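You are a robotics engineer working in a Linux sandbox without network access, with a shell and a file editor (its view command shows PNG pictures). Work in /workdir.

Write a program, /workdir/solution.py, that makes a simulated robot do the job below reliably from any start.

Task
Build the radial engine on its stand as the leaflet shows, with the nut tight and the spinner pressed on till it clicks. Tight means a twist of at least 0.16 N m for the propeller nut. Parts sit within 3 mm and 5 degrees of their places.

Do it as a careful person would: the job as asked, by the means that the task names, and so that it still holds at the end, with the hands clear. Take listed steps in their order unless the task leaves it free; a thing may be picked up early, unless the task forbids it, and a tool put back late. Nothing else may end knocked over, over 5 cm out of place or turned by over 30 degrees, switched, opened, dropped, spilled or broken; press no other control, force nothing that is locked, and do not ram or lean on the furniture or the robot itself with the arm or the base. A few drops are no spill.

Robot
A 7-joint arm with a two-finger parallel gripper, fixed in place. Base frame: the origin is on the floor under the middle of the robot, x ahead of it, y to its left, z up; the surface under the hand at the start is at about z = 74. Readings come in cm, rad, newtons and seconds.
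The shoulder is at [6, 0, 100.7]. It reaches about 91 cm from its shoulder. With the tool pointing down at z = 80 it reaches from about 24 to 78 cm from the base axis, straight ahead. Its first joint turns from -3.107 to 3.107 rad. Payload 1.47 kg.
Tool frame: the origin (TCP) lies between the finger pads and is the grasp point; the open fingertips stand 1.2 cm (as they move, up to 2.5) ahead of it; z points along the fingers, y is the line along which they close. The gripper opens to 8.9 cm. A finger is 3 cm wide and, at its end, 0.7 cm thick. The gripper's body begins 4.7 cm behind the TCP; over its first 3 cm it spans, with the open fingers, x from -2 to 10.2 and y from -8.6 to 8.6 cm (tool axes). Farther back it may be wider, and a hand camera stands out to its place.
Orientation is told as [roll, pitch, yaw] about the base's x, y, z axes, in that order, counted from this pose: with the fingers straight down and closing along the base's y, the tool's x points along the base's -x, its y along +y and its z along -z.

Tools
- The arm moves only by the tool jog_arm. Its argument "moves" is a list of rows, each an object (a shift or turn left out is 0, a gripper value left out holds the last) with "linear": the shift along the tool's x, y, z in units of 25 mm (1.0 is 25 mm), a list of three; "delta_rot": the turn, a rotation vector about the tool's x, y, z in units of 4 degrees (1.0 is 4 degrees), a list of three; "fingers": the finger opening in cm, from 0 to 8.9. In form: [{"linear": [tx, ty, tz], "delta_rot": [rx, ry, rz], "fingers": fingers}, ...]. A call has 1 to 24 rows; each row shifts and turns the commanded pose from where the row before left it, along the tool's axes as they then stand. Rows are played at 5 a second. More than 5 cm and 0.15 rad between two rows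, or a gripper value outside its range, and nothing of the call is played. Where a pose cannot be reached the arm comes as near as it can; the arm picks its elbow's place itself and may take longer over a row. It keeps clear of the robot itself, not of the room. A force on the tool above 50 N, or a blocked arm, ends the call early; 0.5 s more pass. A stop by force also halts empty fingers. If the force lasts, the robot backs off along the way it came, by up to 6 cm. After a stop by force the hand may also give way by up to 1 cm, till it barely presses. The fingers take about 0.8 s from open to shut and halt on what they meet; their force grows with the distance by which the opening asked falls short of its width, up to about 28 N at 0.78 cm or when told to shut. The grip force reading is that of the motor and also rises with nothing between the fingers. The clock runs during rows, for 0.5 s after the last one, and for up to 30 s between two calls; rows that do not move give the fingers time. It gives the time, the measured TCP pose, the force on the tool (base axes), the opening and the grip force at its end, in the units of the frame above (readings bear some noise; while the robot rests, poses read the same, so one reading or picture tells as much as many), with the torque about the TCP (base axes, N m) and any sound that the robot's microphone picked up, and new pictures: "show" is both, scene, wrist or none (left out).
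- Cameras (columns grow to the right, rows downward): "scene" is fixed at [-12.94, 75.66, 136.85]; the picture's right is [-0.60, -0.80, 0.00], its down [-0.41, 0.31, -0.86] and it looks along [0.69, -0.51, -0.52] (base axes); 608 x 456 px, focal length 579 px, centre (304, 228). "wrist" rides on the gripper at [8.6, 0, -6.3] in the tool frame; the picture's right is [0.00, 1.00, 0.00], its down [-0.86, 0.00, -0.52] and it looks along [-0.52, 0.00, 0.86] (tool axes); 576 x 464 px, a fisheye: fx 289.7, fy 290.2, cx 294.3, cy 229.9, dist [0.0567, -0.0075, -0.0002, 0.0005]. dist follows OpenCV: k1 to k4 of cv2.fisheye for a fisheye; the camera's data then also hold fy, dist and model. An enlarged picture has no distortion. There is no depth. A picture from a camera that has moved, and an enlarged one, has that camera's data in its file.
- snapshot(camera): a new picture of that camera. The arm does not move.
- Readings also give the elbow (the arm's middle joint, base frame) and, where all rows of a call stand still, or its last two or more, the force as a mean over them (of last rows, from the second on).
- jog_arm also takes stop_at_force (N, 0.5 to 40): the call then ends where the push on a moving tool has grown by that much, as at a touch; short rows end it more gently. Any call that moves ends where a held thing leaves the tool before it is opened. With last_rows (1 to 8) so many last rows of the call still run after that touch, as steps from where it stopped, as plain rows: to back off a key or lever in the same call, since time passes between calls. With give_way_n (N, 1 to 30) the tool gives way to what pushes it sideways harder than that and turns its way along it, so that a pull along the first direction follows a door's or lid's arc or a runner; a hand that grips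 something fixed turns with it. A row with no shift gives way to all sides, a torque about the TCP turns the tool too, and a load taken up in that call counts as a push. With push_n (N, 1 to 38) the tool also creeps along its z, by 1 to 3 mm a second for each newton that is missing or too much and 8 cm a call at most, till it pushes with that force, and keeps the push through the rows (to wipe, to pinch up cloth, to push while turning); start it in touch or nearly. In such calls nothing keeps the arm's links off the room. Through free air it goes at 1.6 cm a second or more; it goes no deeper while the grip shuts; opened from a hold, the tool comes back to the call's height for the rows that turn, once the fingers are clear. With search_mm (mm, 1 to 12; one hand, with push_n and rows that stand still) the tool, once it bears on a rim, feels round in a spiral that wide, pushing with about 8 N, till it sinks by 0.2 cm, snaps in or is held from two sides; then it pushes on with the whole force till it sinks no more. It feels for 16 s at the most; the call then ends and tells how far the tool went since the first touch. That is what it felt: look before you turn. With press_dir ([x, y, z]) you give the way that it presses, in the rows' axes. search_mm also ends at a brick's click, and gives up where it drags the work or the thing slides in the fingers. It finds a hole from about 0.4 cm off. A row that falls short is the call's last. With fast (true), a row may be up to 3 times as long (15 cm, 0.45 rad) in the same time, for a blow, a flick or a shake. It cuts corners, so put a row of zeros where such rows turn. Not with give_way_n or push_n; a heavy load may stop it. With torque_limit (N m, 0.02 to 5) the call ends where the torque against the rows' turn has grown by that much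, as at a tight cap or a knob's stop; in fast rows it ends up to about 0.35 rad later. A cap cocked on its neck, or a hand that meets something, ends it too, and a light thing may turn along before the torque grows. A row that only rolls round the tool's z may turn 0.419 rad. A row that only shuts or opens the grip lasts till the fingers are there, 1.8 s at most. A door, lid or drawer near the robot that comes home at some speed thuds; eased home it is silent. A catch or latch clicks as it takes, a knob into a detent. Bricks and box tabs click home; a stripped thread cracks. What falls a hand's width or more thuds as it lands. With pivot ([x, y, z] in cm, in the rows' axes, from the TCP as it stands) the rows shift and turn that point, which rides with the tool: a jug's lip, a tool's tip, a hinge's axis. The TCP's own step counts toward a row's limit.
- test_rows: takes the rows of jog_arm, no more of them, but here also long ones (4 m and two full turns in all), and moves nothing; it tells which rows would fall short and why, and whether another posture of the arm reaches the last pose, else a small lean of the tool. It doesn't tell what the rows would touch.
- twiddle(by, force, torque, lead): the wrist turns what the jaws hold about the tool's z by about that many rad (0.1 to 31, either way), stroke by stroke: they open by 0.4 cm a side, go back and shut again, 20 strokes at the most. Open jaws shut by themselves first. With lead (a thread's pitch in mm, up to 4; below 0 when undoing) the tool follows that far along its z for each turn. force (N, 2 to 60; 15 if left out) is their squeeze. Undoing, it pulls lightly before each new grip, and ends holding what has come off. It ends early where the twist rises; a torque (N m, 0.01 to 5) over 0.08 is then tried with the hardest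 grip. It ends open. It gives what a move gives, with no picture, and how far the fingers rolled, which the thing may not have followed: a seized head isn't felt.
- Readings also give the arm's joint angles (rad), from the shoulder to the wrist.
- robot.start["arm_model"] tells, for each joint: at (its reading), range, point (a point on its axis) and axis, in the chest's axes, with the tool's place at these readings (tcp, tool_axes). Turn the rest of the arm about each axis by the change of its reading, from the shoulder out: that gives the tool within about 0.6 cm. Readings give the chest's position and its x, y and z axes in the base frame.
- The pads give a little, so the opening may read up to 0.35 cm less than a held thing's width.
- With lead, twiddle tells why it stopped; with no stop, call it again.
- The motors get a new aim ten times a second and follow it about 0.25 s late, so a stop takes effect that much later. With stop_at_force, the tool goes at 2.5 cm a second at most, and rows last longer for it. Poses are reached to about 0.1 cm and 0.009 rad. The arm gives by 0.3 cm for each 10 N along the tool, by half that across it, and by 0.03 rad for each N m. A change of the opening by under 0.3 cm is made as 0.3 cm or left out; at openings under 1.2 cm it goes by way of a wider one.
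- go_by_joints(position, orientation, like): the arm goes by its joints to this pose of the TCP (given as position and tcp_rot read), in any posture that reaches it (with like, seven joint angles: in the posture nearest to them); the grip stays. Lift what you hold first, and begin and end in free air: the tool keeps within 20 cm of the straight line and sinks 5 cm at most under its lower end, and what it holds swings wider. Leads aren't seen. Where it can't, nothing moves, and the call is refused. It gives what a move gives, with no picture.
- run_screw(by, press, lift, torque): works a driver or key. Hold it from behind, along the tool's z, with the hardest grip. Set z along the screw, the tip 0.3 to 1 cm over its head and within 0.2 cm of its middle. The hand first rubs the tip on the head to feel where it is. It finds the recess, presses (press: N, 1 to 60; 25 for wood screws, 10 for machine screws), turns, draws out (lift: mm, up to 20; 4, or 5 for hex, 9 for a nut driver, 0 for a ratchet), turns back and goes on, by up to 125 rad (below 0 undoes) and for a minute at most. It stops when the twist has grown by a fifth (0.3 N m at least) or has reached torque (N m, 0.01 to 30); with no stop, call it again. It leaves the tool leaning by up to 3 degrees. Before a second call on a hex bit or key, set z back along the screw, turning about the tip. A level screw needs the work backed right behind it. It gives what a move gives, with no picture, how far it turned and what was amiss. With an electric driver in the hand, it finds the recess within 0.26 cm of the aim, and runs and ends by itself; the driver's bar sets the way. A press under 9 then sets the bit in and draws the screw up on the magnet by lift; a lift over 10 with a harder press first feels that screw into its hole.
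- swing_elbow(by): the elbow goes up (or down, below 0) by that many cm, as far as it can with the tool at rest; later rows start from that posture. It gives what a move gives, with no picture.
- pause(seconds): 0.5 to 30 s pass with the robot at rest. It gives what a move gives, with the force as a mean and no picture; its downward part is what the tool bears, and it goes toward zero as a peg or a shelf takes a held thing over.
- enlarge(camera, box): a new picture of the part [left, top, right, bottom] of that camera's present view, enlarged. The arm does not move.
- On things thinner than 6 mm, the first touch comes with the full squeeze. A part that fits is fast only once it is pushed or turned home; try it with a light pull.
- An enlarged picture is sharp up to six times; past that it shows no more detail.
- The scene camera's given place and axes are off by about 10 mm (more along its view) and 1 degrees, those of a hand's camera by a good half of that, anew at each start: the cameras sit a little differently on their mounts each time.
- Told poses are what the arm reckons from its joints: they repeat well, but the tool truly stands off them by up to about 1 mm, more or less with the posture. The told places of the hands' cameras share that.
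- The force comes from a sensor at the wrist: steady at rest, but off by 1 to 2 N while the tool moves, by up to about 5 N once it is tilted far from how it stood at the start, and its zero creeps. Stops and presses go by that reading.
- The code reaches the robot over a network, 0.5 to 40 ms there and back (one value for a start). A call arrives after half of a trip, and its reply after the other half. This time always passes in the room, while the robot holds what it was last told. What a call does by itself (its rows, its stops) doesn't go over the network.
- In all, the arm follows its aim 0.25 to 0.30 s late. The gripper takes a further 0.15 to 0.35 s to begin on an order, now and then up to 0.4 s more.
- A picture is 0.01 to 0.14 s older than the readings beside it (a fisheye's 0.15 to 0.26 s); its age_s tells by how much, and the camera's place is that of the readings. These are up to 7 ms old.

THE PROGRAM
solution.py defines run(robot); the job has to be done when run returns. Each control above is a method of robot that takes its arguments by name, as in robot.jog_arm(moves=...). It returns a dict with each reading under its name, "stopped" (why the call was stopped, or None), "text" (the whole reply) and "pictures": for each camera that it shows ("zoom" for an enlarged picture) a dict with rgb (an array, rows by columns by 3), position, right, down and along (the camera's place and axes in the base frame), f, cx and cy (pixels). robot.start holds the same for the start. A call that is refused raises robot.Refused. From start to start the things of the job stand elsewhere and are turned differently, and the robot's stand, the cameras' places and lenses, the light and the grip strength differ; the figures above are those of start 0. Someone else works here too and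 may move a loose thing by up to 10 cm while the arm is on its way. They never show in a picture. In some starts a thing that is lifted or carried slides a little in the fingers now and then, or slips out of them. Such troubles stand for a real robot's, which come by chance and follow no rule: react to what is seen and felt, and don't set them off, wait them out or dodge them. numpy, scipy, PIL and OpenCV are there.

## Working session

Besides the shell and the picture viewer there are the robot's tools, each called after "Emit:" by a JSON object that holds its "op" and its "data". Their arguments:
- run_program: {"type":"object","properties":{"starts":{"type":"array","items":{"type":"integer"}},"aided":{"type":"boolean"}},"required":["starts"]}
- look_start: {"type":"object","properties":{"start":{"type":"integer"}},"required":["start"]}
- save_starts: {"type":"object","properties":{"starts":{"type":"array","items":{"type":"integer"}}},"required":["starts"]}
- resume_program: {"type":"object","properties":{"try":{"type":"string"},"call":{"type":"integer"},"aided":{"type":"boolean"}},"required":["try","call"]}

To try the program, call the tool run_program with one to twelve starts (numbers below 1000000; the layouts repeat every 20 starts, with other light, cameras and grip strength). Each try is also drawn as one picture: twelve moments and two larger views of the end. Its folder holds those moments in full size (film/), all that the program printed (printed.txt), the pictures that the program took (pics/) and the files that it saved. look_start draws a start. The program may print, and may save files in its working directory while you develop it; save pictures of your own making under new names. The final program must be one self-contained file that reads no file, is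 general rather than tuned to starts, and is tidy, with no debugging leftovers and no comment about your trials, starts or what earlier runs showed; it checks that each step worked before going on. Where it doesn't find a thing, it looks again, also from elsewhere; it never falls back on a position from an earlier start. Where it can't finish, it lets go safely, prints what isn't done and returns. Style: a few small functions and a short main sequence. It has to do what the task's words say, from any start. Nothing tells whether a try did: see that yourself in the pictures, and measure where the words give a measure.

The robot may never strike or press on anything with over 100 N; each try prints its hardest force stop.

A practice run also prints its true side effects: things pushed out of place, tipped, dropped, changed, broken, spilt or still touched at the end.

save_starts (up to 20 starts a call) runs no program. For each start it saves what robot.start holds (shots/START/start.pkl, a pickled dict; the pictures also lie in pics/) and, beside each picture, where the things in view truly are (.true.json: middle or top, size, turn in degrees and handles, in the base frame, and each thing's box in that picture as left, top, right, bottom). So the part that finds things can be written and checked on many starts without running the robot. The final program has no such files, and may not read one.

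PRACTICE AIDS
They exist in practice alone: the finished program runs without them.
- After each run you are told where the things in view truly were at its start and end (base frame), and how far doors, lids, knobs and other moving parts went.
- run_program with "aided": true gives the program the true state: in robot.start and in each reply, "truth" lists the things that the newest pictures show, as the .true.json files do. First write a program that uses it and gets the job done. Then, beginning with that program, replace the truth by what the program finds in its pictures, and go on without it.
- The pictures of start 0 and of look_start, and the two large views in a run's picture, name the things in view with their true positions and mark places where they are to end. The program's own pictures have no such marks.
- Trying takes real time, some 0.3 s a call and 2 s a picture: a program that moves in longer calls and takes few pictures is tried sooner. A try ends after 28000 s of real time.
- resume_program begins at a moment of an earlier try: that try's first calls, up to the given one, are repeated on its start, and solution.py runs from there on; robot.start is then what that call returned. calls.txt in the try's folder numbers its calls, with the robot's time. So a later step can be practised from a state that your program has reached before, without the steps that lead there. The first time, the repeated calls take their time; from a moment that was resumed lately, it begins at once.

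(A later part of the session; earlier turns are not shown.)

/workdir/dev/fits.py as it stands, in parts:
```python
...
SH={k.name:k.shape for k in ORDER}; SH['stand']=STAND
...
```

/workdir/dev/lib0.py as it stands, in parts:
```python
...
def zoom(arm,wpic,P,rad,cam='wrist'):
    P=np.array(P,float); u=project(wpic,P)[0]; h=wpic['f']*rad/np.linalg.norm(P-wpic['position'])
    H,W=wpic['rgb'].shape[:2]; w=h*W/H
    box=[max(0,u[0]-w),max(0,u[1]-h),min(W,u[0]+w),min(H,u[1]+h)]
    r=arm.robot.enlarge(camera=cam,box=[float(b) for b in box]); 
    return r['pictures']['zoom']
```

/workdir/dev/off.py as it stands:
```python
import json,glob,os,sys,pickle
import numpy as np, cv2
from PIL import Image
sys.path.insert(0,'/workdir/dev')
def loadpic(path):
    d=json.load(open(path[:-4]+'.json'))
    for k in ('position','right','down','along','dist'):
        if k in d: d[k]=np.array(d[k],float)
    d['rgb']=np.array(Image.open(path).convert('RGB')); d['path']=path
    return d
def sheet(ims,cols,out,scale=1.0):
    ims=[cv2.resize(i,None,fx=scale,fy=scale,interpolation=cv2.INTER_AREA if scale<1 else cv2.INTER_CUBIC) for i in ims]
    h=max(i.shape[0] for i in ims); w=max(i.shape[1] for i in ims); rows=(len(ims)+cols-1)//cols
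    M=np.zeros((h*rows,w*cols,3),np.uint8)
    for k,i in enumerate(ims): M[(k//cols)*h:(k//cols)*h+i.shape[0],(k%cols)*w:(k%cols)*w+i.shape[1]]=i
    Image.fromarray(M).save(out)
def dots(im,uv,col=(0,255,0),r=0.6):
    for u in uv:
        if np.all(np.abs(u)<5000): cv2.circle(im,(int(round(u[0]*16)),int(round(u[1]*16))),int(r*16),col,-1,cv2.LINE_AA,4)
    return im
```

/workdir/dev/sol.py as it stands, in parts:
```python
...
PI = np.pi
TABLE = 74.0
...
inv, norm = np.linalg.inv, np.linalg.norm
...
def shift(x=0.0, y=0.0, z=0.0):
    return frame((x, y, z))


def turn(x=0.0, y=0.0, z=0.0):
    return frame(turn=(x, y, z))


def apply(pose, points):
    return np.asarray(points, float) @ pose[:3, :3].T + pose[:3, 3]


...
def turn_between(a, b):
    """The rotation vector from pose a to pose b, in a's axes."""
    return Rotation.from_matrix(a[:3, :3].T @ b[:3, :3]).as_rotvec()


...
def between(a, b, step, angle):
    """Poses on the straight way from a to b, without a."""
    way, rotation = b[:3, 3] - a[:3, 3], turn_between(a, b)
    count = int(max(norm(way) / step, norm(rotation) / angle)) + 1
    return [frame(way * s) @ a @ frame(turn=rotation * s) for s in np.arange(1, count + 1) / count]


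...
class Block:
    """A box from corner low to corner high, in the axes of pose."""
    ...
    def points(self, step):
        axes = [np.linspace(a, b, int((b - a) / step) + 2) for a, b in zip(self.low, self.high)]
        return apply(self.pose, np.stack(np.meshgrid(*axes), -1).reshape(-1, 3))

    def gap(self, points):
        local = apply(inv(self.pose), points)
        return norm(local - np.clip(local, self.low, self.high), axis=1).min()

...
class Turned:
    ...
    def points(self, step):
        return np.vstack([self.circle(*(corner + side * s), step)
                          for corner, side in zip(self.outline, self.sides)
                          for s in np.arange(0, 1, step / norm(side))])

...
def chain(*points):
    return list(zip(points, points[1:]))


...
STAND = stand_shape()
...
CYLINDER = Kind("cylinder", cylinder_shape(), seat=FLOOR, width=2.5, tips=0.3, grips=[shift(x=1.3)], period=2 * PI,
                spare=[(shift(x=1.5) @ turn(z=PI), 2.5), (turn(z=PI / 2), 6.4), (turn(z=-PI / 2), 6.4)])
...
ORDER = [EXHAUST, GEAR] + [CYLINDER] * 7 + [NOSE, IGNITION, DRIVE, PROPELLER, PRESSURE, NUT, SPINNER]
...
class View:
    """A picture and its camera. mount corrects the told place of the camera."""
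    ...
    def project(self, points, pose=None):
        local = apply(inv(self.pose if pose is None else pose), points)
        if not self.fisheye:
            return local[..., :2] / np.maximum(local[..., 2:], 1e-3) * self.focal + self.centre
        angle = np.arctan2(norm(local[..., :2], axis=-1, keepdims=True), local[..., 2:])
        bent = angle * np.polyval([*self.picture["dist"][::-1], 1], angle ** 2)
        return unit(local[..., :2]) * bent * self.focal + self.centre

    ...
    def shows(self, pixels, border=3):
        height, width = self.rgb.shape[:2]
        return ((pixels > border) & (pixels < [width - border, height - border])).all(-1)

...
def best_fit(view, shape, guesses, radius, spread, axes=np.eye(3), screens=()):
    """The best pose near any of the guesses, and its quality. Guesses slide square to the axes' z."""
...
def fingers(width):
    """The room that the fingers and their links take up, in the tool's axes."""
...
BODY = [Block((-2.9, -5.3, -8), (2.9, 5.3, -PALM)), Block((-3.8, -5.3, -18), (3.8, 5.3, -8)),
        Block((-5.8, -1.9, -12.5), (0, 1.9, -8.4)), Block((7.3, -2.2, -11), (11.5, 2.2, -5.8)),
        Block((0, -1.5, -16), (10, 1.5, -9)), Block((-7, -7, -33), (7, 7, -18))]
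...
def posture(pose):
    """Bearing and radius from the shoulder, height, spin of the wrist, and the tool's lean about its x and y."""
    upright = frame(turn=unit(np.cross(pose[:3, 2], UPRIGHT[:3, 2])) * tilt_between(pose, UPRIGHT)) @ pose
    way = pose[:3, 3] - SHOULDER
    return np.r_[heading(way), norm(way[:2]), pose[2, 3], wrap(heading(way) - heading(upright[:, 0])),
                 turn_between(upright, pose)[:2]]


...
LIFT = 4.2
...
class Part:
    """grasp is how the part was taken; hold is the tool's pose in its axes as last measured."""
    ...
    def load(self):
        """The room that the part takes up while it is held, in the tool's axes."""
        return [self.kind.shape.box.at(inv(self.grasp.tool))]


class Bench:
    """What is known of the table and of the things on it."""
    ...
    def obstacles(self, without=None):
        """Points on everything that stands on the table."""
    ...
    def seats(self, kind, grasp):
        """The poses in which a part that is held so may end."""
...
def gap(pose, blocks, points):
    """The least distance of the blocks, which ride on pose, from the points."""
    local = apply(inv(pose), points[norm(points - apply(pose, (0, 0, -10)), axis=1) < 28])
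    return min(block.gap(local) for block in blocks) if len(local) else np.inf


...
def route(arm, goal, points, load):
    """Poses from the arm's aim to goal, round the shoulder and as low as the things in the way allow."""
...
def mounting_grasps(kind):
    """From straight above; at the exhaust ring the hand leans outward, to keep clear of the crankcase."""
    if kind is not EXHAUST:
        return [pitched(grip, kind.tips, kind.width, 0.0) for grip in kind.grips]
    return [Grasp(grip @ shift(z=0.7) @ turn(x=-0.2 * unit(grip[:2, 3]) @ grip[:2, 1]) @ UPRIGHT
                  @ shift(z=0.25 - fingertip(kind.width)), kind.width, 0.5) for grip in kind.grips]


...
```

Emit:
{"op": "run_program", "data": {"starts": [73,75,77,78], "aided": true}}

```text
start 73: the program ran to its end; ended at 1099 s after 548 calls; force stops 0; side effects: none; picture: runs/045_start73/film.png
truly, at the start (base frame, cm): exhaust ring middle [60.6, -2.3, 74.7], turned -84.0 degrees; cam gear middle [49.8, -20.8, 75.7], turned 178.0 degrees; nose case middle [45.3, -8.3, 75.5], turned 77.0 degrees; ignition ring middle [42.6, -18.4, 74.5], turned 69.0 degrees; drive washer middle [65.5, -22.9, 74.5], turned -149.0 degrees; two-blade propeller middle [57.7, 45.6, 74.6], turned -83.0 degrees; pressure washer middle [37.2, 3.9, 74.4], turned 131.0 degrees; engine cylinder middle [41.7, 25.2, 75.2], turned 77.0 degrees; engine cylinder middle [40.6, 56.7, 75.2], turned -76.0 degrees; engine cylinder middle [37.9, 44.4, 75.2], turned -101.0 degrees; engine cylinder middle [76.1, 41.7, 75.2], turned -13.0 degrees; engine cylinder middle [63.2, 20.7, 75.2], turned 157.0 degrees; engine cylinder middle [45.7, 45.3, 75.2], turned 127.0 degrees; engine cylinder middle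 [50.6, 53.8, 75.2], turned 94.0 degrees; propeller nut middle [44.7, -28.1, 74.5], turned -103.0 degrees; spinner middle [56.0, -15.1, 75.4], turned -111.0 degrees
truly, at the end (base frame, cm): exhaust ring middle [52.0, 15.0, 76.3], turned -61.0 degrees; nose case middle [52.0, 15.0, 81.5], turned 108.0 degrees; ignition ring middle [52.0, 15.0, 81.3], turned 115.0 degrees; drive washer middle [52.0, 15.0, 83.5], turned -104.0 degrees; two-blade propeller middle [52.0, 15.0, 84.6], turned -90.0 degrees; pressure washer middle [52.0, 15.0, 85.7], turned 145.0 degrees; engine cylinder middle [55.6, 19.6, 78.7], turned 51.0 degrees; engine cylinder middle [46.8, 12.5, 78.7], turned -154.0 degrees; engine cylinder middle [55.6, 10.5, 78.7], turned -51.0 degrees; engine cylinder middle [50.7, 9.4, 78.7], turned -103.0 degrees; engine cylinder middle [50.7, 20.7, 78.7], turned 103.0 degrees; engine cylinder middle [57.8, 15.0, 78.7], turned 0.0 degrees; engine cylinder middle [46.8, 17.6, 78.7], turned 154.0 degrees; propeller nut middle [52.0, 15.0, 86.7], turned -43.0 degrees; spinner middle [52.0, 15.0, 88.8], turned -81.0 degrees; crankcase stand middle [52.0, 15.0, 81.1], turned -90.0 degrees
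Trouble: no propeller where it was expected
The engine is built.

start 75: the program ran to its end; ended at 1146 s after 578 calls; force stops 0; side effects: none; picture: runs/045_start75/film.png
truly, at the start (base frame, cm): exhaust ring middle [56.3, 4.3, 74.7], turned -89.0 degrees; cam gear middle [50.9, 31.8, 75.7], turned -159.0 degrees; nose case middle [37.5, -2.6, 75.5], turned 92.0 degrees; ignition ring middle [39.9, -18.1, 74.5], turned -32.0 degrees; drive washer middle [51.0, -7.3, 74.5], turned -57.0 degrees; two-blade propeller middle [60.8, 44.6, 74.6], turned -88.0 degrees; pressure washer middle [67.8, -1.2, 74.4], turned 127.0 degrees; engine cylinder middle [66.9, 31.9, 75.2], turned 73.0 degrees; engine cylinder middle [67.5, 54.0, 75.2], turned 16.0 degrees; engine cylinder middle [57.8, 63.9, 75.2], turned 91.0 degrees; engine cylinder middle [43.9, 61.3, 75.2], turned 90.0 degrees; engine cylinder middle [37.9, 18.9, 75.2], turned 132.0 degrees; engine cylinder middle [41.8, 48.6, 75.2], turned 62.0 degrees; engine cylinder middle [42.3, 28.2, 75.2], turned 82.0 degrees; propeller nut middle [66.1, 16.2, 74.5], turned -155.0 degrees; spinner middle [38.1, 4.8, 75.4], turned 170.0 degrees
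truly, at the end (base frame, cm): exhaust ring middle [52.0, 20.0, 76.3], turned -54.0 degrees; nose case middle [52.0, 20.0, 81.5], turned 120.0 degrees; ignition ring middle [52.0, 20.0, 81.3], turned 13.0 degrees; drive washer middle [52.0, 20.0, 83.5], turned -26.0 degrees; two-blade propeller middle [52.0, 20.0, 84.6], turned -90.0 degrees; pressure washer middle [52.0, 20.0, 85.7], turned -116.0 degrees; engine cylinder middle [57.8, 20.0, 78.7], turned 0.0 degrees; engine cylinder middle [50.7, 14.4, 78.7], turned -103.0 degrees; engine cylinder middle [46.8, 17.5, 78.7], turned -154.0 degrees; engine cylinder middle [46.8, 22.5, 78.7], turned 154.0 degrees; engine cylinder middle [50.7, 25.6, 78.7], turned 103.0 degrees; engine cylinder middle [55.6, 15.5, 78.7], turned -51.0 degrees; engine cylinder middle [55.6, 24.5, 78.7], turned 51.0 degrees; propeller nut middle [52.0, 20.0, 86.7], turned -140.0 degrees; spinner middle [52.0, 20.0, 88.8], turned -176.0 degrees; crankcase stand middle [52.0, 20.0, 81.1], turned -90.0 degrees
Trouble: stopped in row 7: the held thing left the tool; the commanded pose is now the measured one
The engine is built.

start 77: the program ran to its end; ended at 1167 s after 590 calls; force stops 0; side effects: none; picture: runs/045_start77/film.png
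truly, at the start (base frame, cm): exhaust ring middle [48.9, 31.2, 74.7], turned -31.0 degrees; cam gear middle [39.6, 24.1, 75.7], turned -167.0 degrees; nose case middle [41.1, 14.1, 75.5], turned 57.0 degrees; ignition ring middle [66.1, 22.8, 74.5], turned 165.0 degrees; drive washer middle [31.3, 23.4, 74.5], turned -152.0 degrees; two-blade propeller middle [22.9, 65.4, 74.6], turned -49.0 degrees; pressure washer middle [51.1, 10.3, 74.4], turned 65.0 degrees; engine cylinder middle [4.8, 72.1, 75.2], turned 125.0 degrees; engine cylinder middle [13.2, 42.3, 75.2], turned -72.0 degrees; engine cylinder middle [18.4, 51.9, 75.2], turned -59.0 degrees; engine cylinder middle [-4.3, 72.0, 75.2], turned -83.0 degrees; engine cylinder middle [23.7, 55.8, 75.2], turned -51.0 degrees; engine cylinder middle [26.8, 79.8, 75.2], turned 176.0 degrees; engine cylinder middle [4.3, 57.6, 75.2], turned 126.0 degrees; propeller nut middle [56.4, 18.8, 74.5], turned 100.0 degrees; spinner middle [45.1, 47.0, 75.4], turned 37.0 degrees
truly, at the end (base frame, cm): exhaust ring middle [29.7, 43.9, 76.3], turned 19.0 degrees; nose case middle [29.7, 43.8, 81.5], turned 102.0 degrees; ignition ring middle [29.7, 43.9, 81.3], turned -149.0 degrees; drive washer middle [29.7, 43.9, 83.5], turned -137.0 degrees; two-blade propeller middle [29.7, 43.8, 84.6], turned -45.0 degrees; pressure washer middle [29.7, 43.8, 85.7], turned 121.0 degrees; engine cylinder middle [24.2, 41.9, 78.7], turned -161.0 degrees; engine cylinder middle [33.8, 47.9, 78.7], turned 45.0 degrees; engine cylinder middle [32.8, 39.0, 78.7], turned -58.0 degrees; engine cylinder middle [27.8, 38.4, 78.7], turned -109.0 degrees; engine cylinder middle [35.4, 43.2, 78.7], turned -6.0 degrees; engine cylinder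 middle [24.8, 46.9, 78.7], turned 148.0 degrees; engine cylinder middle [29.1, 49.6, 78.7], turned 96.0 degrees; propeller nut middle [29.7, 43.8, 86.7], turned 149.0 degrees; spinner middle [29.7, 43.8, 88.8], turned 51.0 degrees; crankcase stand middle [29.7, 43.8, 81.1], turned -45.0 degrees
Trouble: the cylinder was missed
The engine is built.

start 78: the program ran to its end; ended at 983 s after 496 calls; force stops 0; side effects: none; picture: runs/045_start78/film.png
truly, at the start (base frame, cm): exhaust ring middle [49.9, -1.2, 74.7], turned -80.0 degrees; cam gear middle [59.3, 9.9, 75.7], turned -21.0 degrees; nose case middle [35.7, -6.9, 75.5], turned -60.0 degrees; ignition ring middle [60.0, -14.4, 74.5], turned 6.0 degrees; drive washer middle [42.0, -21.1, 74.5], turned -160.0 degrees; two-blade propeller middle [60.3, 32.7, 74.6], turned -97.0 degrees; pressure washer middle [68.3, -15.1, 74.4], turned -172.0 degrees; engine cylinder middle [34.2, 17.8, 75.2], turned -24.0 degrees; engine cylinder middle [37.0, 40.0, 75.2], turned -59.0 degrees; engine cylinder middle [44.2, 49.9, 75.2], turned -69.0 degrees; engine cylinder middle [37.9, 57.5, 75.2], turned -114.0 degrees; engine cylinder middle [30.4, 44.8, 75.2], turned -89.0 degrees; engine cylinder middle [45.8, 31.8, 75.2], turned -65.0 degrees; engine cylinder middle [50.5, 42.9, 75.2], turned 100.0 degrees; propeller nut middle [56.1, -30.0, 74.5], turned 163.0 degrees; spinner middle [50.8, -16.4, 75.4], turned -157.0 degrees
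truly, at the end (base frame, cm): exhaust ring middle [47.1, 15.0, 76.3], turned -53.0 degrees; nose case middle [47.0, 15.0, 81.5], turned -30.0 degrees; ignition ring middle [47.0, 15.0, 81.3], turned 37.0 degrees; drive washer middle [47.0, 15.0, 83.5], turned -114.0 degrees; two-blade propeller middle [47.0, 15.0, 84.6], turned -90.0 degrees; pressure washer middle [47.0, 15.1, 85.7], turned -127.0 degrees; engine cylinder middle [52.8, 15.0, 78.7], turned 0.0 degrees; engine cylinder middle [45.7, 9.4, 78.7], turned -103.0 degrees; engine cylinder middle [41.8, 12.5, 78.7], turned -154.0 degrees; engine cylinder middle [41.8, 17.5, 78.7], turned 154.0 degrees; engine cylinder middle [50.6, 19.6, 78.7], turned 51.0 degrees; engine cylinder middle [50.6, 10.5, 78.7], turned -51.0 degrees; engine cylinder middle [45.7, 20.6, 78.7], turned 103.0 degrees; propeller nut middle [47.0, 15.0, 86.7], turned -145.0 degrees; spinner middle [47.0, 15.0, 88.8], turned -112.0 degrees; leaflet middle [76.8, 10.1, 87.3], turned -90.0 degrees
The engine is built.
```

```bash
cd /workdir && ls runs/044_start77 runs/044_start77/pics | head -30; for s in 73 75 77; do echo == $s; grep -nE "swing_elbow|twiddle" runs/044_start$s/calls.txt | head; done; head -3 runs/044_start77/calls.txt; ls runs/044_start77/pics/*wrist.png | xargs -n1 basename | tr '\n' ' '
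```

```text
runs/044_start77:
calls.txt
film
film.png
pics
printed.txt
solution.py

runs/044_start77/pics:
000_scene.json
000_scene.png
000_wrist.json
000_wrist.png
005_wrist.json
005_wrist.png
009_wrist.json
009_wrist.png
012_wrist.json
012_wrist.png
016_wrist.json
016_wrist.png
020_wrist.json
020_wrist.png
023_wrist.json
023_wrist.png
028_zoom.json
028_zoom.png
032_zoom.json
032_zoom.png
036_zoom.json
== 73
179:179 316.7 s swing_elbow
550:550 1009.7 s twiddle
552:552 1065.4 s twiddle
554:554 1117.2 s twiddle
== 75
45:45 97.2 s swing_elbow
156:156 301.3 s swing_elbow
597:597 1113.6 s twiddle
599:599 1169.9 s twiddle
601:601 1222.0 s twiddle
== 77
141:141 253.7 s swing_elbow
229:229 429.6 s swing_elbow
603:603 1137.6 s twiddle
605:605 1193.7 s twiddle
607:607 1245.2 s twiddle
1 1.8 s jog_arm
2 5.4 s jog_arm
3 6.9 s pause
000_wrist.png 005_wrist.png 009_wrist.png 012_wrist.png 016_wrist.png 020_wrist.png 023_wrist.png 184_wrist.png 187_wrist.png 191_wrist.png 194_wrist.png 197_wrist.png 201_wrist.png 279_wrist.png 282_wrist.png 285_wrist.png 289_wrist.png 292_wrist.png 295_wrist.png 
```

View /workdir/runs/044_start77/film.png

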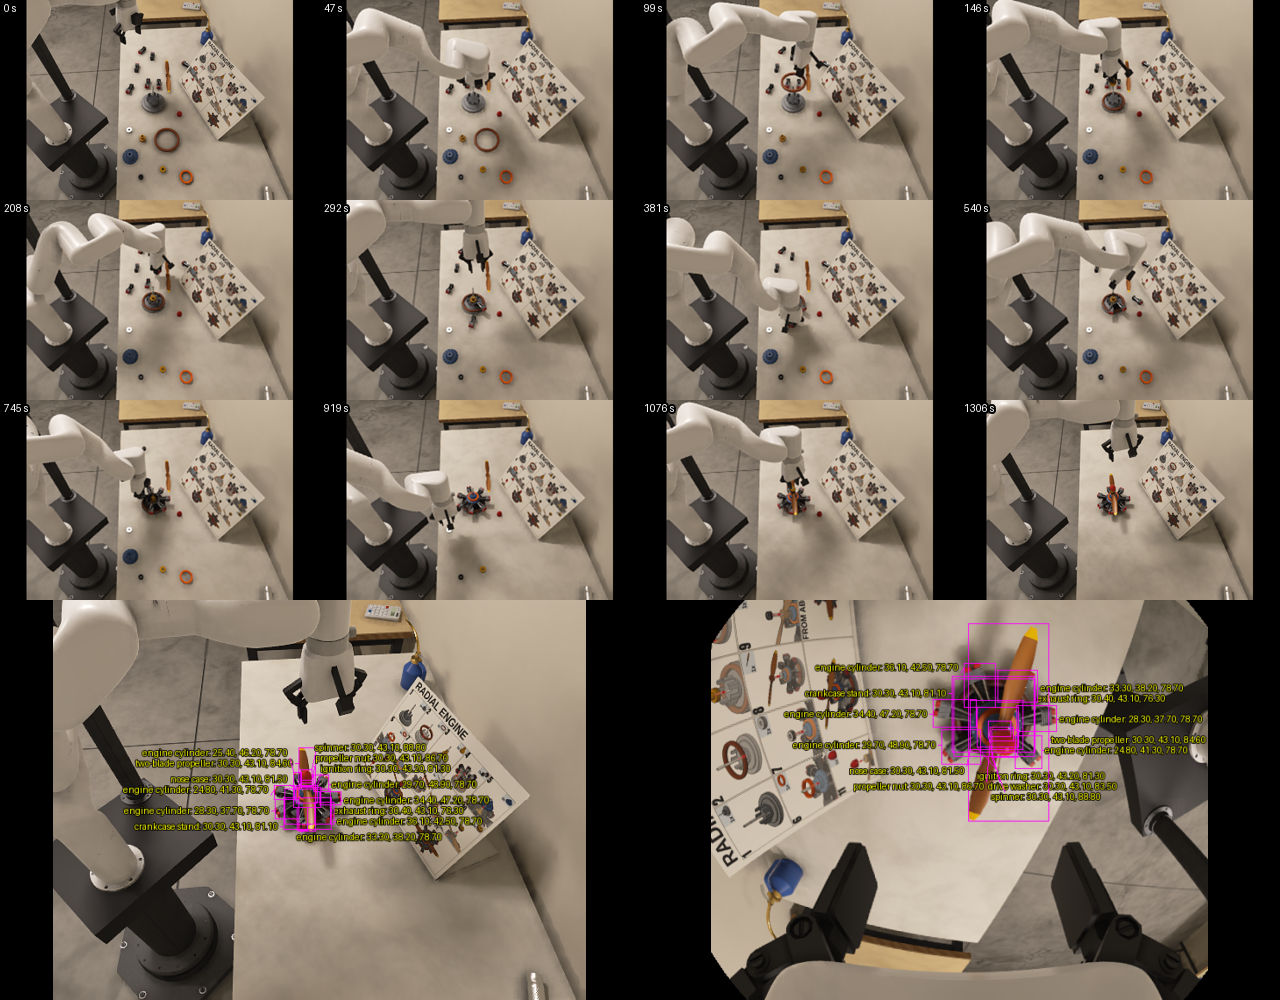

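```bash
cd /workdir && ls runs/044_start77/pics/*.png | xargs -n1 basename | sed 's/.png//' | awk -F_ '$1>140 && $1<330' | tr '\n' ' '; echo; sed -n '128,152p;215,238p' runs/044_start77/calls.txt | tr '\n' ';'; cat mont.py | head -20
```

```text
152_zoom 157_zoom 167_zoom 184_wrist 187_wrist 191_wrist 194_wrist 197_wrist 201_wrist 205_zoom 208_zoom 212_zoom 215_zoom 218_zoom 226_zoom 236_zoom 249_zoom 253_zoom 264_zoom 279_wrist 282_wrist 285_wrist 289_wrist 292_wrist 295_wrist 299_zoom 303_zoom 306_zoom 309_zoom 312_zoom 318_zoom 327_zoom 
128 233.1 s jog_arm;129 236.8 s jog_arm;130 238.2 s pause;131 238.2 s enlarge;132 239.6 s jog_arm;133 240.3 s jog_arm;134 241.5 s jog_arm;135 244.1 s jog_arm;136 245.3 s jog_arm;137 247.2 s jog_arm;138 251.1 s jog_arm;139 252.6 s pause;140 252.6 s enlarge;141 253.7 s swing_elbow;142 259.0 s jog_arm;143 259.8 s jog_arm;144 262.1 s jog_arm;145 265.3 s jog_arm;146 266.8 s jog_arm;147 268.5 s jog_arm;148 270.1 s jog_arm;149 271.2 s jog_arm;150 272.8 s jog_arm;151 274.0 s jog_arm;152 276.5 s jog_arm;215 405.8 s jog_arm;216 409.8 s jog_arm;217 411.3 s pause;218 411.3 s enlarge;219 412.6 s jog_arm;220 413.4 s jog_arm;221 414.6 s jog_arm;222 417.2 s jog_arm;223 418.5 s jog_arm;224 420.5 s jog_arm;225 426.2 s jog_arm;226 427.0 s jog_arm;227 428.5 s pause;228 428.5 s enlarge;229 429.6 s swing_elbow;230 435.0 s jog_arm;231 435.7 s jog_arm;232 438.4 s jog_arm;233 441.6 s jog_arm;234 443.8 s jog_arm;235 445.3 s jog_arm;236 446.9 s jog_arm;237 447.9 s jog_arm;238 449.1 s jog_arm;import sys
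from PIL import Image
def mont(files, cols, out, scale=1.0):
    ims=[Image.open(f).convert('RGB') for f in files]
    w=int(max(i.width for i in ims)*scale); h=int(max(i.height for i in ims)*scale)
    rows=(len(ims)+cols-1)//cols
    M=Image.new('RGB',(w*cols,h*rows))
    for k,i in enumerate(ims):
        M.paste(i.resize((int(i.width*scale),int(i.height*scale)),Image.LANCZOS),((k%cols)*w,(k//cols)*h))
    M.save(out)
if __name__=='__main__':
    mont(sys.argv[4:], int(sys.argv[2]), sys.argv[1], float(sys.argv[3]))
```

```bash
cd /workdir/runs/044_start77/pics && python /workdir/mont.py /workdir/v/a.png 4 0.6 152_zoom.png 157_zoom.png 167_zoom.png 212_zoom.png 226_zoom.png 236_zoom.png 249_zoom.png 253_zoom.png 264_zoom.png 306_zoom.png 318_zoom.png 327_zoom.png
```

```text
(no output)
```

View /workdir/v/a.png

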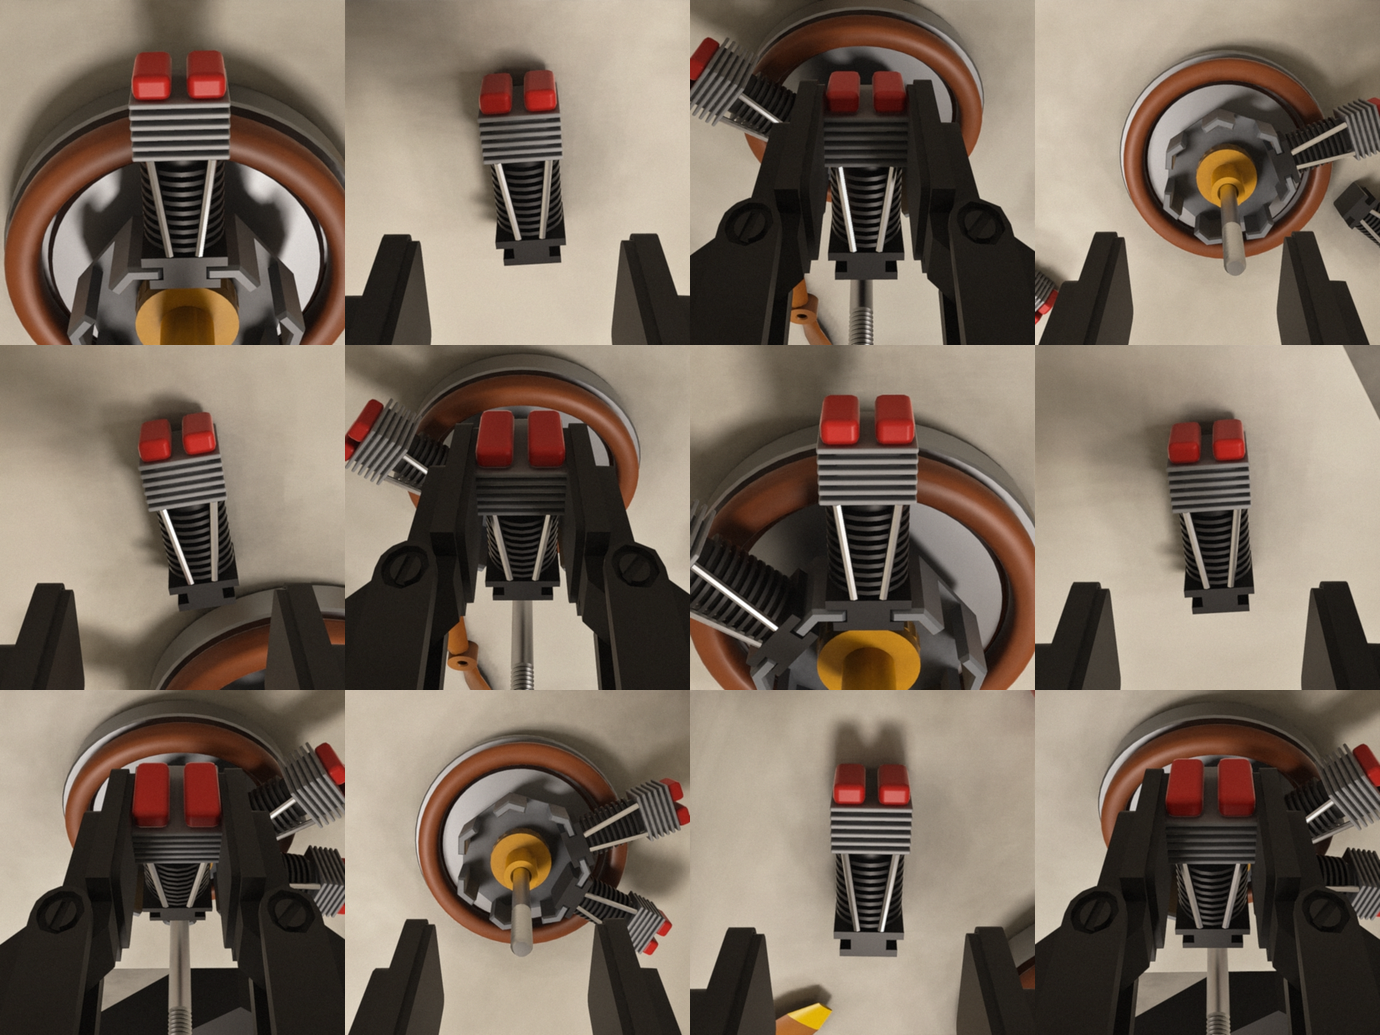

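```bash
cd /workdir && cat > solution.py <<'EOF'
def run(robot):
    s = robot.start
    print({k: s[k] for k in ("position", "tcp_rot", "force", "grip_width", "stopped")})
    r = robot.snapshot(camera="scene")
    print([(t["name"][-8:], t["centre"], t.get("tilt")) for t in r["truth"] if "stand" in t["name"] or "cyl" in t["name"]])
EOF
```

```text
(no output)
```

Emit:
{"op": "resume_program", "data": {"try": "runs/044_start77", "call": 144, "aided": true}}

```text
start 77: the program ran to its end; ended at 262 s after 1 calls; force stops 0; side effects: rad jug3 is still touched; picture: runs/046_start77/film.png
truly, at the start (base frame, cm): exhaust ring middle [48.9, 31.2, 74.7], turned -31.0 degrees; cam gear middle [39.6, 24.1, 75.7], turned -167.0 degrees; nose case middle [41.1, 14.1, 75.5], turned 57.0 degrees; ignition ring middle [66.1, 22.8, 74.5], turned 165.0 degrees; drive washer middle [31.3, 23.4, 74.5], turned -152.0 degrees; two-blade propeller middle [22.9, 65.4, 74.6], turned -49.0 degrees; pressure washer middle [51.1, 10.3, 74.4], turned 65.0 degrees; engine cylinder middle [4.8, 72.1, 75.2], turned 125.0 degrees; engine cylinder middle [13.2, 42.3, 75.2], turned -72.0 degrees; engine cylinder middle [18.4, 51.9, 75.2], turned -59.0 degrees; engine cylinder middle [-4.3, 72.0, 75.2], turned -83.0 degrees; engine cylinder middle [23.7, 55.8, 75.2], turned -51.0 degrees; engine cylinder middle [26.8, 79.8, 75.2], turned 176.0 degrees; engine cylinder middle [4.3, 57.6, 75.2], turned 126.0 degrees; propeller nut middle [56.4, 18.8, 74.5], turned 100.0 degrees; spinner middle [45.1, 47.0, 75.4], turned 37.0 degrees
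truly, at the end (base frame, cm): exhaust ring middle [30.4, 43.1, 76.3], turned 17.0 degrees; cam gear middle [30.3, 43.1, 79.3], turned -138.0 degrees; nose case middle [41.1, 14.1, 75.5], turned 57.0 degrees; ignition ring middle [66.1, 22.8, 74.5], turned 165.0 degrees; drive washer middle [31.3, 23.4, 74.5], turned -152.0 degrees; two-blade propeller middle [22.9, 65.4, 74.6], turned -49.0 degrees; pressure washer middle [51.1, 10.3, 74.4], turned 65.0 degrees; engine cylinder middle [4.8, 72.1, 75.2], turned 125.0 degrees; engine cylinder middle [13.2, 42.3, 75.2], turned -72.0 degrees; engine cylinder middle [37.2, 34.2, 79.1], turned -67.0 degrees; engine cylinder middle [-4.3, 72.0, 75.2], turned -83.0 degrees; engine cylinder middle [36.1, 42.5, 78.7], turned -7.0 degrees; engine cylinder middle [26.8, 79.8, 75.2], turned 176.0 degrees; engine cylinder middle [4.3, 57.6, 75.2], turned 126.0 degrees; propeller nut middle [56.4, 18.8, 74.5], turned 100.0 degrees; spinner middle [45.1, 47.0, 75.4], turned 37.0 degrees
{'position': [37.93, 32.55, 81.05], 'tcp_rot': [0.003, 0.004, 1.979], 'force': [-0.2, -0.4, 0.2], 'grip_width': 2.48, 'stopped': None}
[('cylinder', [4.8, 72.1, 75.2], 0), ('cylinder', [13.2, 42.3, 75.2], 0), ('cylinder', [37.2, 34.2, 79.1], 13), ('cylinder', [-4.3, 72.0, 75.2], 0), ('cylinder', [36.1, 42.5, 78.7], 2), ('cylinder', [26.8, 79.8, 75.2], 0), ('cylinder', [4.3, 57.6, 75.2], 0)]
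```

Emit:
{"op": "resume_program", "data": {"try": "runs/044_start77", "call": 147, "aided": true}}

```text
start 77: the program ran to its end; ended at 268 s after 1 calls; force stops 0; side effects: rad jug3 is still touched; picture: runs/047_start77/film.png
truly, at the start (base frame, cm): exhaust ring middle [48.9, 31.2, 74.7], turned -31.0 degrees; cam gear middle [39.6, 24.1, 75.7], turned -167.0 degrees; nose case middle [41.1, 14.1, 75.5], turned 57.0 degrees; ignition ring middle [66.1, 22.8, 74.5], turned 165.0 degrees; drive washer middle [31.3, 23.4, 74.5], turned -152.0 degrees; two-blade propeller middle [22.9, 65.4, 74.6], turned -49.0 degrees; pressure washer middle [51.1, 10.3, 74.4], turned 65.0 degrees; engine cylinder middle [4.8, 72.1, 75.2], turned 125.0 degrees; engine cylinder middle [13.2, 42.3, 75.2], turned -72.0 degrees; engine cylinder middle [18.4, 51.9, 75.2], turned -59.0 degrees; engine cylinder middle [-4.3, 72.0, 75.2], turned -83.0 degrees; engine cylinder middle [23.7, 55.8, 75.2], turned -51.0 degrees; engine cylinder middle [26.8, 79.8, 75.2], turned 176.0 degrees; engine cylinder middle [4.3, 57.6, 75.2], turned 126.0 degrees; propeller nut middle [56.4, 18.8, 74.5], turned 100.0 degrees; spinner middle [45.1, 47.0, 75.4], turned 37.0 degrees
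truly, at the end (base frame, cm): exhaust ring middle [30.4, 43.1, 76.3], turned 17.0 degrees; nose case middle [41.1, 14.1, 75.5], turned 57.0 degrees; ignition ring middle [66.1, 22.8, 74.5], turned 165.0 degrees; drive washer middle [31.3, 23.4, 74.5], turned -152.0 degrees; two-blade propeller middle [22.9, 65.4, 74.6], turned -49.0 degrees; pressure washer middle [51.1, 10.3, 74.4], turned 65.0 degrees; engine cylinder middle [4.8, 72.1, 75.2], turned 125.0 degrees; engine cylinder middle [13.2, 42.3, 75.2], turned -72.0 degrees; engine cylinder middle [37.2, 34.2, 75.7], turned -67.0 degrees; engine cylinder middle [-4.3, 72.0, 75.2], turned -83.0 degrees; engine cylinder middle [36.1, 42.5, 78.7], turned -7.0 degrees; engine cylinder middle [26.8, 79.8, 75.2], turned 176.0 degrees; engine cylinder middle [4.3, 57.6, 75.2], turned 126.0 degrees; propeller nut middle [56.4, 18.8, 74.5], turned 100.0 degrees; spinner middle [45.1, 47.0, 75.4], turned 37.0 degrees; crankcase stand middle [30.3, 43.1, 81.1], turned -45.0 degrees
{'position': [37.96, 32.55, 77.68], 'tcp_rot': [0.0, -0.003, 1.976], 'force': [-0.4, -0.6, 1.1], 'grip_width': 2.48, 'stopped': "stopped in row 6: the force on the tool changed by as much as was asked; the commanded pose now lies on the row's line, as far along as the tool got"}
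[('cylinder', [4.8, 72.1, 75.2], 0), ('cylinder', [13.2, 42.3, 75.2], 0), ('cylinder', [37.2, 34.2, 75.7], 13), ('cylinder', [-4.3, 72.0, 75.2], 0), ('cylinder', [36.1, 42.5, 78.7], 2), ('cylinder', [26.8, 79.8, 75.2], 0), ('cylinder', [4.3, 57.6, 75.2], 0)]
```

```bash
cd /workdir/dev && cat > t24.py <<'EOF'
from fits import *
d='/workdir/runs/'+sys.argv[1]
P=sorted(glob.glob(d+'/pics/*zoom.png'),key=lambda p:int(os.path.basename(p).split('_')[0]))
for p in P[:int(sys.argv[2])]:
    v=View(loadpic(p))
    g=shift(30,43.5,TABLE)@turn(z=-PI/4)
    if not v.shows(v.project(apply(g,[0,0,4]))[None],-100)[0]: continue
    pose,q=best_fit(v,STAND,[g],1.5,(1,1,0.01,0.001,0.001,0.02))
    print(os.path.basename(p),pose[:3,3],round(q,2))
EOF
python t24.py 044_start77 16; echo; python t24.py 045_start77 12; sed -n '30,125p' /workdir/runs/044_start77/calls.txt | grep -E "enlarge" | tr '\n' ';'
```

```text
028_zoom.png [29.63 43.94 73.98] 0.34
032_zoom.png [29.63 43.94 73.99] 0.38
036_zoom.png [29.73 44.   73.99] 0.39
040_zoom.png [29.76 43.9  73.98] 0.42
043_zoom.png [29.86 43.71 73.99] 0.38
060_zoom.png [29.72 43.91 74.  ] 0.41
076_zoom.png [29.7  43.95 73.99] 0.42
107_zoom.png [29.91 43.96 74.  ] 0.43
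139_zoom.png [29.92 43.95 73.99] 0.37
152_zoom.png [29.87 43.77 74.  ] 0.47

028_zoom.png [29.65 43.92 73.98] 0.34
032_zoom.png [29.61 43.94 73.99] 0.38
036_zoom.png [29.72 44.   73.99] 0.38
040_zoom.png [29.75 43.91 73.98] 0.42
043_zoom.png [29.87 43.68 73.99] 0.38
060_zoom.png [29.75 43.9  74.  ] 0.41
076_zoom.png [29.68 43.91 74.01] 0.41
106_zoom.png [29.83 43.95 74.  ] 0.4
32 58.8 s enlarge;35 63.3 s enlarge;39 84.9 s enlarge;48 100.2 s enlarge;61 124.8 s enlarge;65 132.4 s enlarge;74 147.3 s enlarge;87 167.6 s enlarge;91 173.0 s enlarge;106 199.3 s enlarge;115 213.9 s enlarge;
```

Emit:
{"op": "resume_program", "data": {"try": "runs/044_start77", "call": 142, "aided": true}}

```text
start 77: the program ran to its end; ended at 259 s after 1 calls; force stops 0; side effects: rad jug3 is still touched; picture: runs/048_start77/film.png
truly, at the start (base frame, cm): exhaust ring middle [48.9, 31.2, 74.7], turned -31.0 degrees; cam gear middle [39.6, 24.1, 75.7], turned -167.0 degrees; nose case middle [41.1, 14.1, 75.5], turned 57.0 degrees; ignition ring middle [66.1, 22.8, 74.5], turned 165.0 degrees; drive washer middle [31.3, 23.4, 74.5], turned -152.0 degrees; two-blade propeller middle [22.9, 65.4, 74.6], turned -49.0 degrees; pressure washer middle [51.1, 10.3, 74.4], turned 65.0 degrees; engine cylinder middle [4.8, 72.1, 75.2], turned 125.0 degrees; engine cylinder middle [13.2, 42.3, 75.2], turned -72.0 degrees; engine cylinder middle [18.4, 51.9, 75.2], turned -59.0 degrees; engine cylinder middle [-4.3, 72.0, 75.2], turned -83.0 degrees; engine cylinder middle [23.7, 55.8, 75.2], turned -51.0 degrees; engine cylinder middle [26.8, 79.8, 75.2], turned 176.0 degrees; engine cylinder middle [4.3, 57.6, 75.2], turned 126.0 degrees; propeller nut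 middle [56.4, 18.8, 74.5], turned 100.0 degrees; spinner middle [45.1, 47.0, 75.4], turned 37.0 degrees
truly, at the end (base frame, cm): exhaust ring middle [30.4, 43.1, 76.3], turned 17.0 degrees; cam gear middle [30.3, 43.1, 79.3], turned -138.0 degrees; nose case middle [41.1, 14.1, 75.5], turned 57.0 degrees; ignition ring middle [66.1, 22.8, 74.5], turned 165.0 degrees; drive washer middle [31.3, 23.4, 74.5], turned -152.0 degrees; two-blade propeller middle [22.9, 65.4, 74.6], turned -49.0 degrees; pressure washer middle [51.1, 10.3, 74.4], turned 65.0 degrees; engine cylinder middle [4.8, 72.1, 75.2], turned 125.0 degrees; engine cylinder middle [13.2, 42.3, 75.2], turned -72.0 degrees; engine cylinder middle [32.4, 39.4, 90.0], turned -58.0 degrees; engine cylinder middle [36.1, 42.5, 78.7], turned -7.0 degrees; engine cylinder middle [26.8, 79.8, 75.2], turned 176.0 degrees; propeller nut middle [56.4, 18.8, 74.5], turned 100.0 degrees; spinner middle [45.1, 47.0, 75.4], turned 37.0 degrees; crankcase stand middle [30.3, 43.1, 81.1], turned -45.0 degrees; leaflet middle [53.9, 64.9, 87.3], turned -27.0 degrees
{'position': [33.38, 37.81, 91.94], 'tcp_rot': [0.002, 0.002, 2.126], 'force': [0.0, -0.4, 0.2], 'grip_width': 2.48, 'stopped': None}
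[('cylinder', [4.8, 72.1, 75.2], 0), ('cylinder', [13.2, 42.3, 75.2], 0), ('cylinder', [32.4, 39.4, 90.0], 13), ('cylinder', [-4.3, 72.0, 75.2], 0), ('cylinder', [36.1, 42.5, 78.7], 2), ('cylinder', [26.8, 79.8, 75.2], 0), ('cylinder', [4.3, 57.6, 75.2], 0)]
```

Emit:
{"op": "resume_program", "data": {"try": "runs/044_start77", "call": 143, "aided": true}}

```text
start 77: the program ran to its end; ended at 260 s after 1 calls; force stops 0; side effects: rad jug3 is still touched; picture: runs/049_start77/film.png
truly, at the start (base frame, cm): exhaust ring middle [48.9, 31.2, 74.7], turned -31.0 degrees; cam gear middle [39.6, 24.1, 75.7], turned -167.0 degrees; nose case middle [41.1, 14.1, 75.5], turned 57.0 degrees; ignition ring middle [66.1, 22.8, 74.5], turned 165.0 degrees; drive washer middle [31.3, 23.4, 74.5], turned -152.0 degrees; two-blade propeller middle [22.9, 65.4, 74.6], turned -49.0 degrees; pressure washer middle [51.1, 10.3, 74.4], turned 65.0 degrees; engine cylinder middle [4.8, 72.1, 75.2], turned 125.0 degrees; engine cylinder middle [13.2, 42.3, 75.2], turned -72.0 degrees; engine cylinder middle [18.4, 51.9, 75.2], turned -59.0 degrees; engine cylinder middle [-4.3, 72.0, 75.2], turned -83.0 degrees; engine cylinder middle [23.7, 55.8, 75.2], turned -51.0 degrees; engine cylinder middle [26.8, 79.8, 75.2], turned 176.0 degrees; engine cylinder middle [4.3, 57.6, 75.2], turned 126.0 degrees; propeller nut middle [56.4, 18.8, 74.5], turned 100.0 degrees; spinner middle [45.1, 47.0, 75.4], turned 37.0 degrees
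truly, at the end (base frame, cm): exhaust ring middle [30.4, 43.1, 76.3], turned 17.0 degrees; cam gear middle [30.3, 43.1, 79.3], turned -138.0 degrees; nose case middle [41.1, 14.1, 75.5], turned 57.0 degrees; ignition ring middle [66.1, 22.8, 74.5], turned 165.0 degrees; drive washer middle [31.3, 23.4, 74.5], turned -152.0 degrees; two-blade propeller middle [22.9, 65.4, 74.6], turned -49.0 degrees; pressure washer middle [51.1, 10.3, 74.4], turned 65.0 degrees; engine cylinder middle [4.8, 72.1, 75.2], turned 125.0 degrees; engine cylinder middle [13.2, 42.3, 75.2], turned -72.0 degrees; engine cylinder middle [32.4, 39.3, 90.3], turned -59.0 degrees; engine cylinder middle [36.1, 42.5, 78.7], turned -7.0 degrees; engine cylinder middle [26.8, 79.8, 75.2], turned 176.0 degrees; propeller nut middle [56.4, 18.8, 74.5], turned 100.0 degrees; spinner middle [45.1, 47.0, 75.4], turned 37.0 degrees; crankcase stand middle [30.3, 43.1, 81.1], turned -45.0 degrees; leaflet middle [53.9, 64.9, 87.3], turned -27.0 degrees
{'position': [33.37, 37.8, 92.16], 'tcp_rot': [0.003, 0.002, 2.126], 'force': [0.1, -0.3, 0.0], 'grip_width': 2.52, 'stopped': None}
[('cylinder', [13.2, 42.3, 75.2], 0), ('cylinder', [32.4, 39.3, 90.3], 15), ('cylinder', [36.1, 42.5, 78.7], 2), ('cylinder', [26.8, 79.8, 75.2], 0), ('se stand', [30.3, 43.1, 81.1], 0)]
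```

Emit:
{"op": "resume_program", "data": {"try": "runs/044_start77", "call": 137, "aided": true}}

```text
start 77: the program ran to its end; ended at 247 s after 1 calls; force stops 0; side effects: rad jug3 is still touched; picture: runs/050_start77/film.png
truly, at the start (base frame, cm): exhaust ring middle [48.9, 31.2, 74.7], turned -31.0 degrees; cam gear middle [39.6, 24.1, 75.7], turned -167.0 degrees; nose case middle [41.1, 14.1, 75.5], turned 57.0 degrees; ignition ring middle [66.1, 22.8, 74.5], turned 165.0 degrees; drive washer middle [31.3, 23.4, 74.5], turned -152.0 degrees; two-blade propeller middle [22.9, 65.4, 74.6], turned -49.0 degrees; pressure washer middle [51.1, 10.3, 74.4], turned 65.0 degrees; engine cylinder middle [4.8, 72.1, 75.2], turned 125.0 degrees; engine cylinder middle [13.2, 42.3, 75.2], turned -72.0 degrees; engine cylinder middle [18.4, 51.9, 75.2], turned -59.0 degrees; engine cylinder middle [-4.3, 72.0, 75.2], turned -83.0 degrees; engine cylinder middle [23.7, 55.8, 75.2], turned -51.0 degrees; engine cylinder middle [26.8, 79.8, 75.2], turned 176.0 degrees; engine cylinder middle [4.3, 57.6, 75.2], turned 126.0 degrees; propeller nut middle [56.4, 18.8, 74.5], turned 100.0 degrees; spinner middle [45.1, 47.0, 75.4], turned 37.0 degrees
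truly, at the end (base frame, cm): exhaust ring middle [29.8, 43.9, 76.3], turned 17.0 degrees; cam gear middle [29.7, 43.8, 79.3], turned -138.0 degrees; nose case middle [41.1, 14.1, 75.5], turned 57.0 degrees; ignition ring middle [66.1, 22.8, 74.5], turned 165.0 degrees; drive washer middle [31.3, 23.4, 74.5], turned -152.0 degrees; two-blade propeller middle [22.9, 65.4, 74.6], turned -49.0 degrees; pressure washer middle [51.1, 10.3, 74.4], turned 65.0 degrees; engine cylinder middle [4.8, 72.1, 75.2], turned 125.0 degrees; engine cylinder middle [13.2, 42.3, 75.2], turned -72.0 degrees; engine cylinder middle [18.3, 52.0, 77.9], turned -60.0 degrees; engine cylinder middle [35.4, 43.2, 78.7], turned -6.0 degrees; engine cylinder middle [26.8, 79.8, 75.2], turned 176.0 degrees; engine cylinder middle [4.3, 57.6, 75.2], turned 126.0 degrees; propeller nut middle [56.4, 18.8, 74.5], turned 100.0 degrees; spinner middle [45.1, 47.0, 75.4], turned 37.0 degrees; crankcase stand middle [29.7, 43.8, 81.1], turned -45.0 degrees
{'position': [18.97, 50.92, 80.95], 'tcp_rot': [0.002, 0.005, 2.101], 'force': [-0.1, -0.2, -0.1], 'grip_width': 2.48, 'stopped': None}
[('cylinder', [4.8, 72.1, 75.2], 0), ('cylinder', [13.2, 42.3, 75.2], 0), ('cylinder', [18.3, 52.0, 77.9], 27), ('cylinder', [-4.3, 72.0, 75.2], 0), ('cylinder', [35.4, 43.2, 78.7], 2), ('cylinder', [26.8, 79.8, 75.2], 0), ('cylinder', [4.3, 57.6, 75.2], 0)]
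```

```bash
cd /workdir/dev && cat > t25.py <<'EOF'
from fits import *
K={k.name:k for k in ORDER}
P=[]
with open('/workdir/runs/045_start77/points.pkl','rb') as f:
    while True:
        try: P.append(pickle.load(f))
        except EOFError: break
p=[p for p in P if len(p['built'])==3][-1]
b=Bench(p['bearing']); b.front,b.stand=p['front'],p['stand']; b.leaflet=Block(*p['leaflet'][:2],pose=p['leaflet'][2]); b.built=[Part(K[a],c) for a,c in p['built']]
part=Part(CYLINDER,shift(18.4,51.9,TABLE)@turn(z=np.radians(-59))); part.grasp=mounting_grasps(CYLINDER)[0]; part.hold=part.grasp.tool
class A: pass
arm=A(); arm.aim=shift(z=LIFT)@part.pose@part.hold; arm.joints=[0]*6+[posture(arm.aim)[3]]; arm.width=2.5
seat=min(b.seats(CYLINDER,part.grasp),key=lambda s:norm(s[:2,3]-[32.8,39]))
goal=shift(z=4.6)@seat@part.hold
R=route(arm,goal,b.obstacles(),part.load()); pts=b.obstacles()
for a,c in chain(arm.aim,*R):
    print(c[:3,3],posture(c)[3].round(2),min(gap(q,BODY+fingers(2.5)+part.load(),pts) for q in between(a,c,0.3,0.02)).round(2))
EOF
python t25.py
```

```text
[19.07 50.79 81.  ] 2.35 2.99
[20.64 49.82 83.  ] 2.31 2.25
[22.17 48.81 85.5 ] 2.28 2.24
[23.64 47.75 88.  ] 2.24 3.5
[25.06 46.65 90.5 ] 2.21 2.8
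[26.43 45.51 93.  ] 2.17 2.02
[27.74 44.33 93.  ] 2.13 1.91
[28.99 43.12 93.  ] 2.1 1.91
[30.19 41.87 93.  ] 2.06 1.91
[31.33 40.59 93.  ] 2.03 1.91
[32.41 39.28 93.  ] 1.99 1.91
[33.43 37.95 90.5 ] 1.95 1.57
[33.43 37.95 84.98] 1.95 2.17
```

```bash
cd /workdir/dev && cat > t26.py <<'EOF'
from fits import *
for d in sorted(glob.glob('/workdir/runs/0[2-4]*')):
    if not os.path.exists(d+'/fits.pkl') or os.path.basename(d)<'021': continue
    with open(d+'/fits.pkl','rb') as f:
        while True:
            try: r=pickle.load(f)
            except EOFError: break
            if np.ndim(r['radius'])==0 or r['name']=='stand': continue
            g=r['guesses'][len(r['guesses'])//2]; sh=SH[r['name']]
            rot=np.degrees(r['axes'].T@g[:3,:3]@turn_between(g,r['pose']))
            low=apply(g,sh.cloud)[:,2].min()-apply(r['pose'],sh.cloud)[:,2].min()
            if norm(rot)>7 or low>0.6 or r['q']<0.45: print(os.path.basename(d),r['pic'],r['name'],f"q {r['q']:.2f} rot",rot.round(0),'d',(r['axes'].T@(apply(r['pose'],sh.middle)-apply(g,sh.middle))).round(1),f'lower by {low:.1f}')
EOF
python t26.py | cut -c1-150 | head -50; grep -c . /dev/null; grep -h "slid in" /workdir/runs/*/printed.txt | sort | uniq -c
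```

```text
022_start12 325 nose case q 0.80 rot [-0. -0.  0.] d [-0.2  0.2  0.7] lower by 0.7
022_start13 177 cylinder q 0.70 rot [ 0. 20. -0.] d [-0.  -0.1  0.7] lower by 1.8
022_start16 554 spinner q 0.90 rot [ 1. -8. -0.] d [ 0.1  0.1 -0.1] lower by 0.1
022_start5 556 spinner q 0.89 rot [ -0. -14.   0.] d [ 0.2  0.  -0.1] lower by 0.2
022_start6 180 cylinder q 0.84 rot [0. 8. 0.] d [0.2 0.1 0.3] lower by 0.7
022_start6 321 cylinder q 0.78 rot [ 1. 17.  0.] d [ 0.1 -0.1  0.6] lower by 1.5
027_start37 285 cylinder q 0.74 rot [-0. 24. -1.] d [0.2 0.2 1.2] lower by 2.4
030_start30 306 cylinder q 0.67 rot [ 0. 35.  1.] d [ 0.4 -0.3  1. ] lower by 2.6
041_start44 149 cylinder q 0.82 rot [ 1. 14. -0.] d [-0.1 -0.   0.6] lower by 1.4
041_start50 346 cylinder q 0.74 rot [-0. 19.  0.] d [0.  0.  0.9] lower by 1.8
041_start53 218 cylinder q 0.76 rot [-1. 13. -1.] d [-0.1  0.1  1.1] lower by 1.7
041_start54 231 cylinder q 0.82 rot [ 0.  8. -0.] d [-0.2  0.1  0.3] lower by 0.7
043_start55 303 cylinder q 0.55 rot [ 0. 11.  1.] d [-0.4 -0.2  0.3] lower by 0.9
045_start77 470 propeller q 0.79 rot [ 1. -0.  0.] d [-0.  -0.1  0.7] lower by 0.8
0
      9 Trouble: the cylinder has slid in the fingers
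      2 Trouble: the ignition ring has slid in the fingers
      2 Trouble: the spinner has slid in the fingers
```

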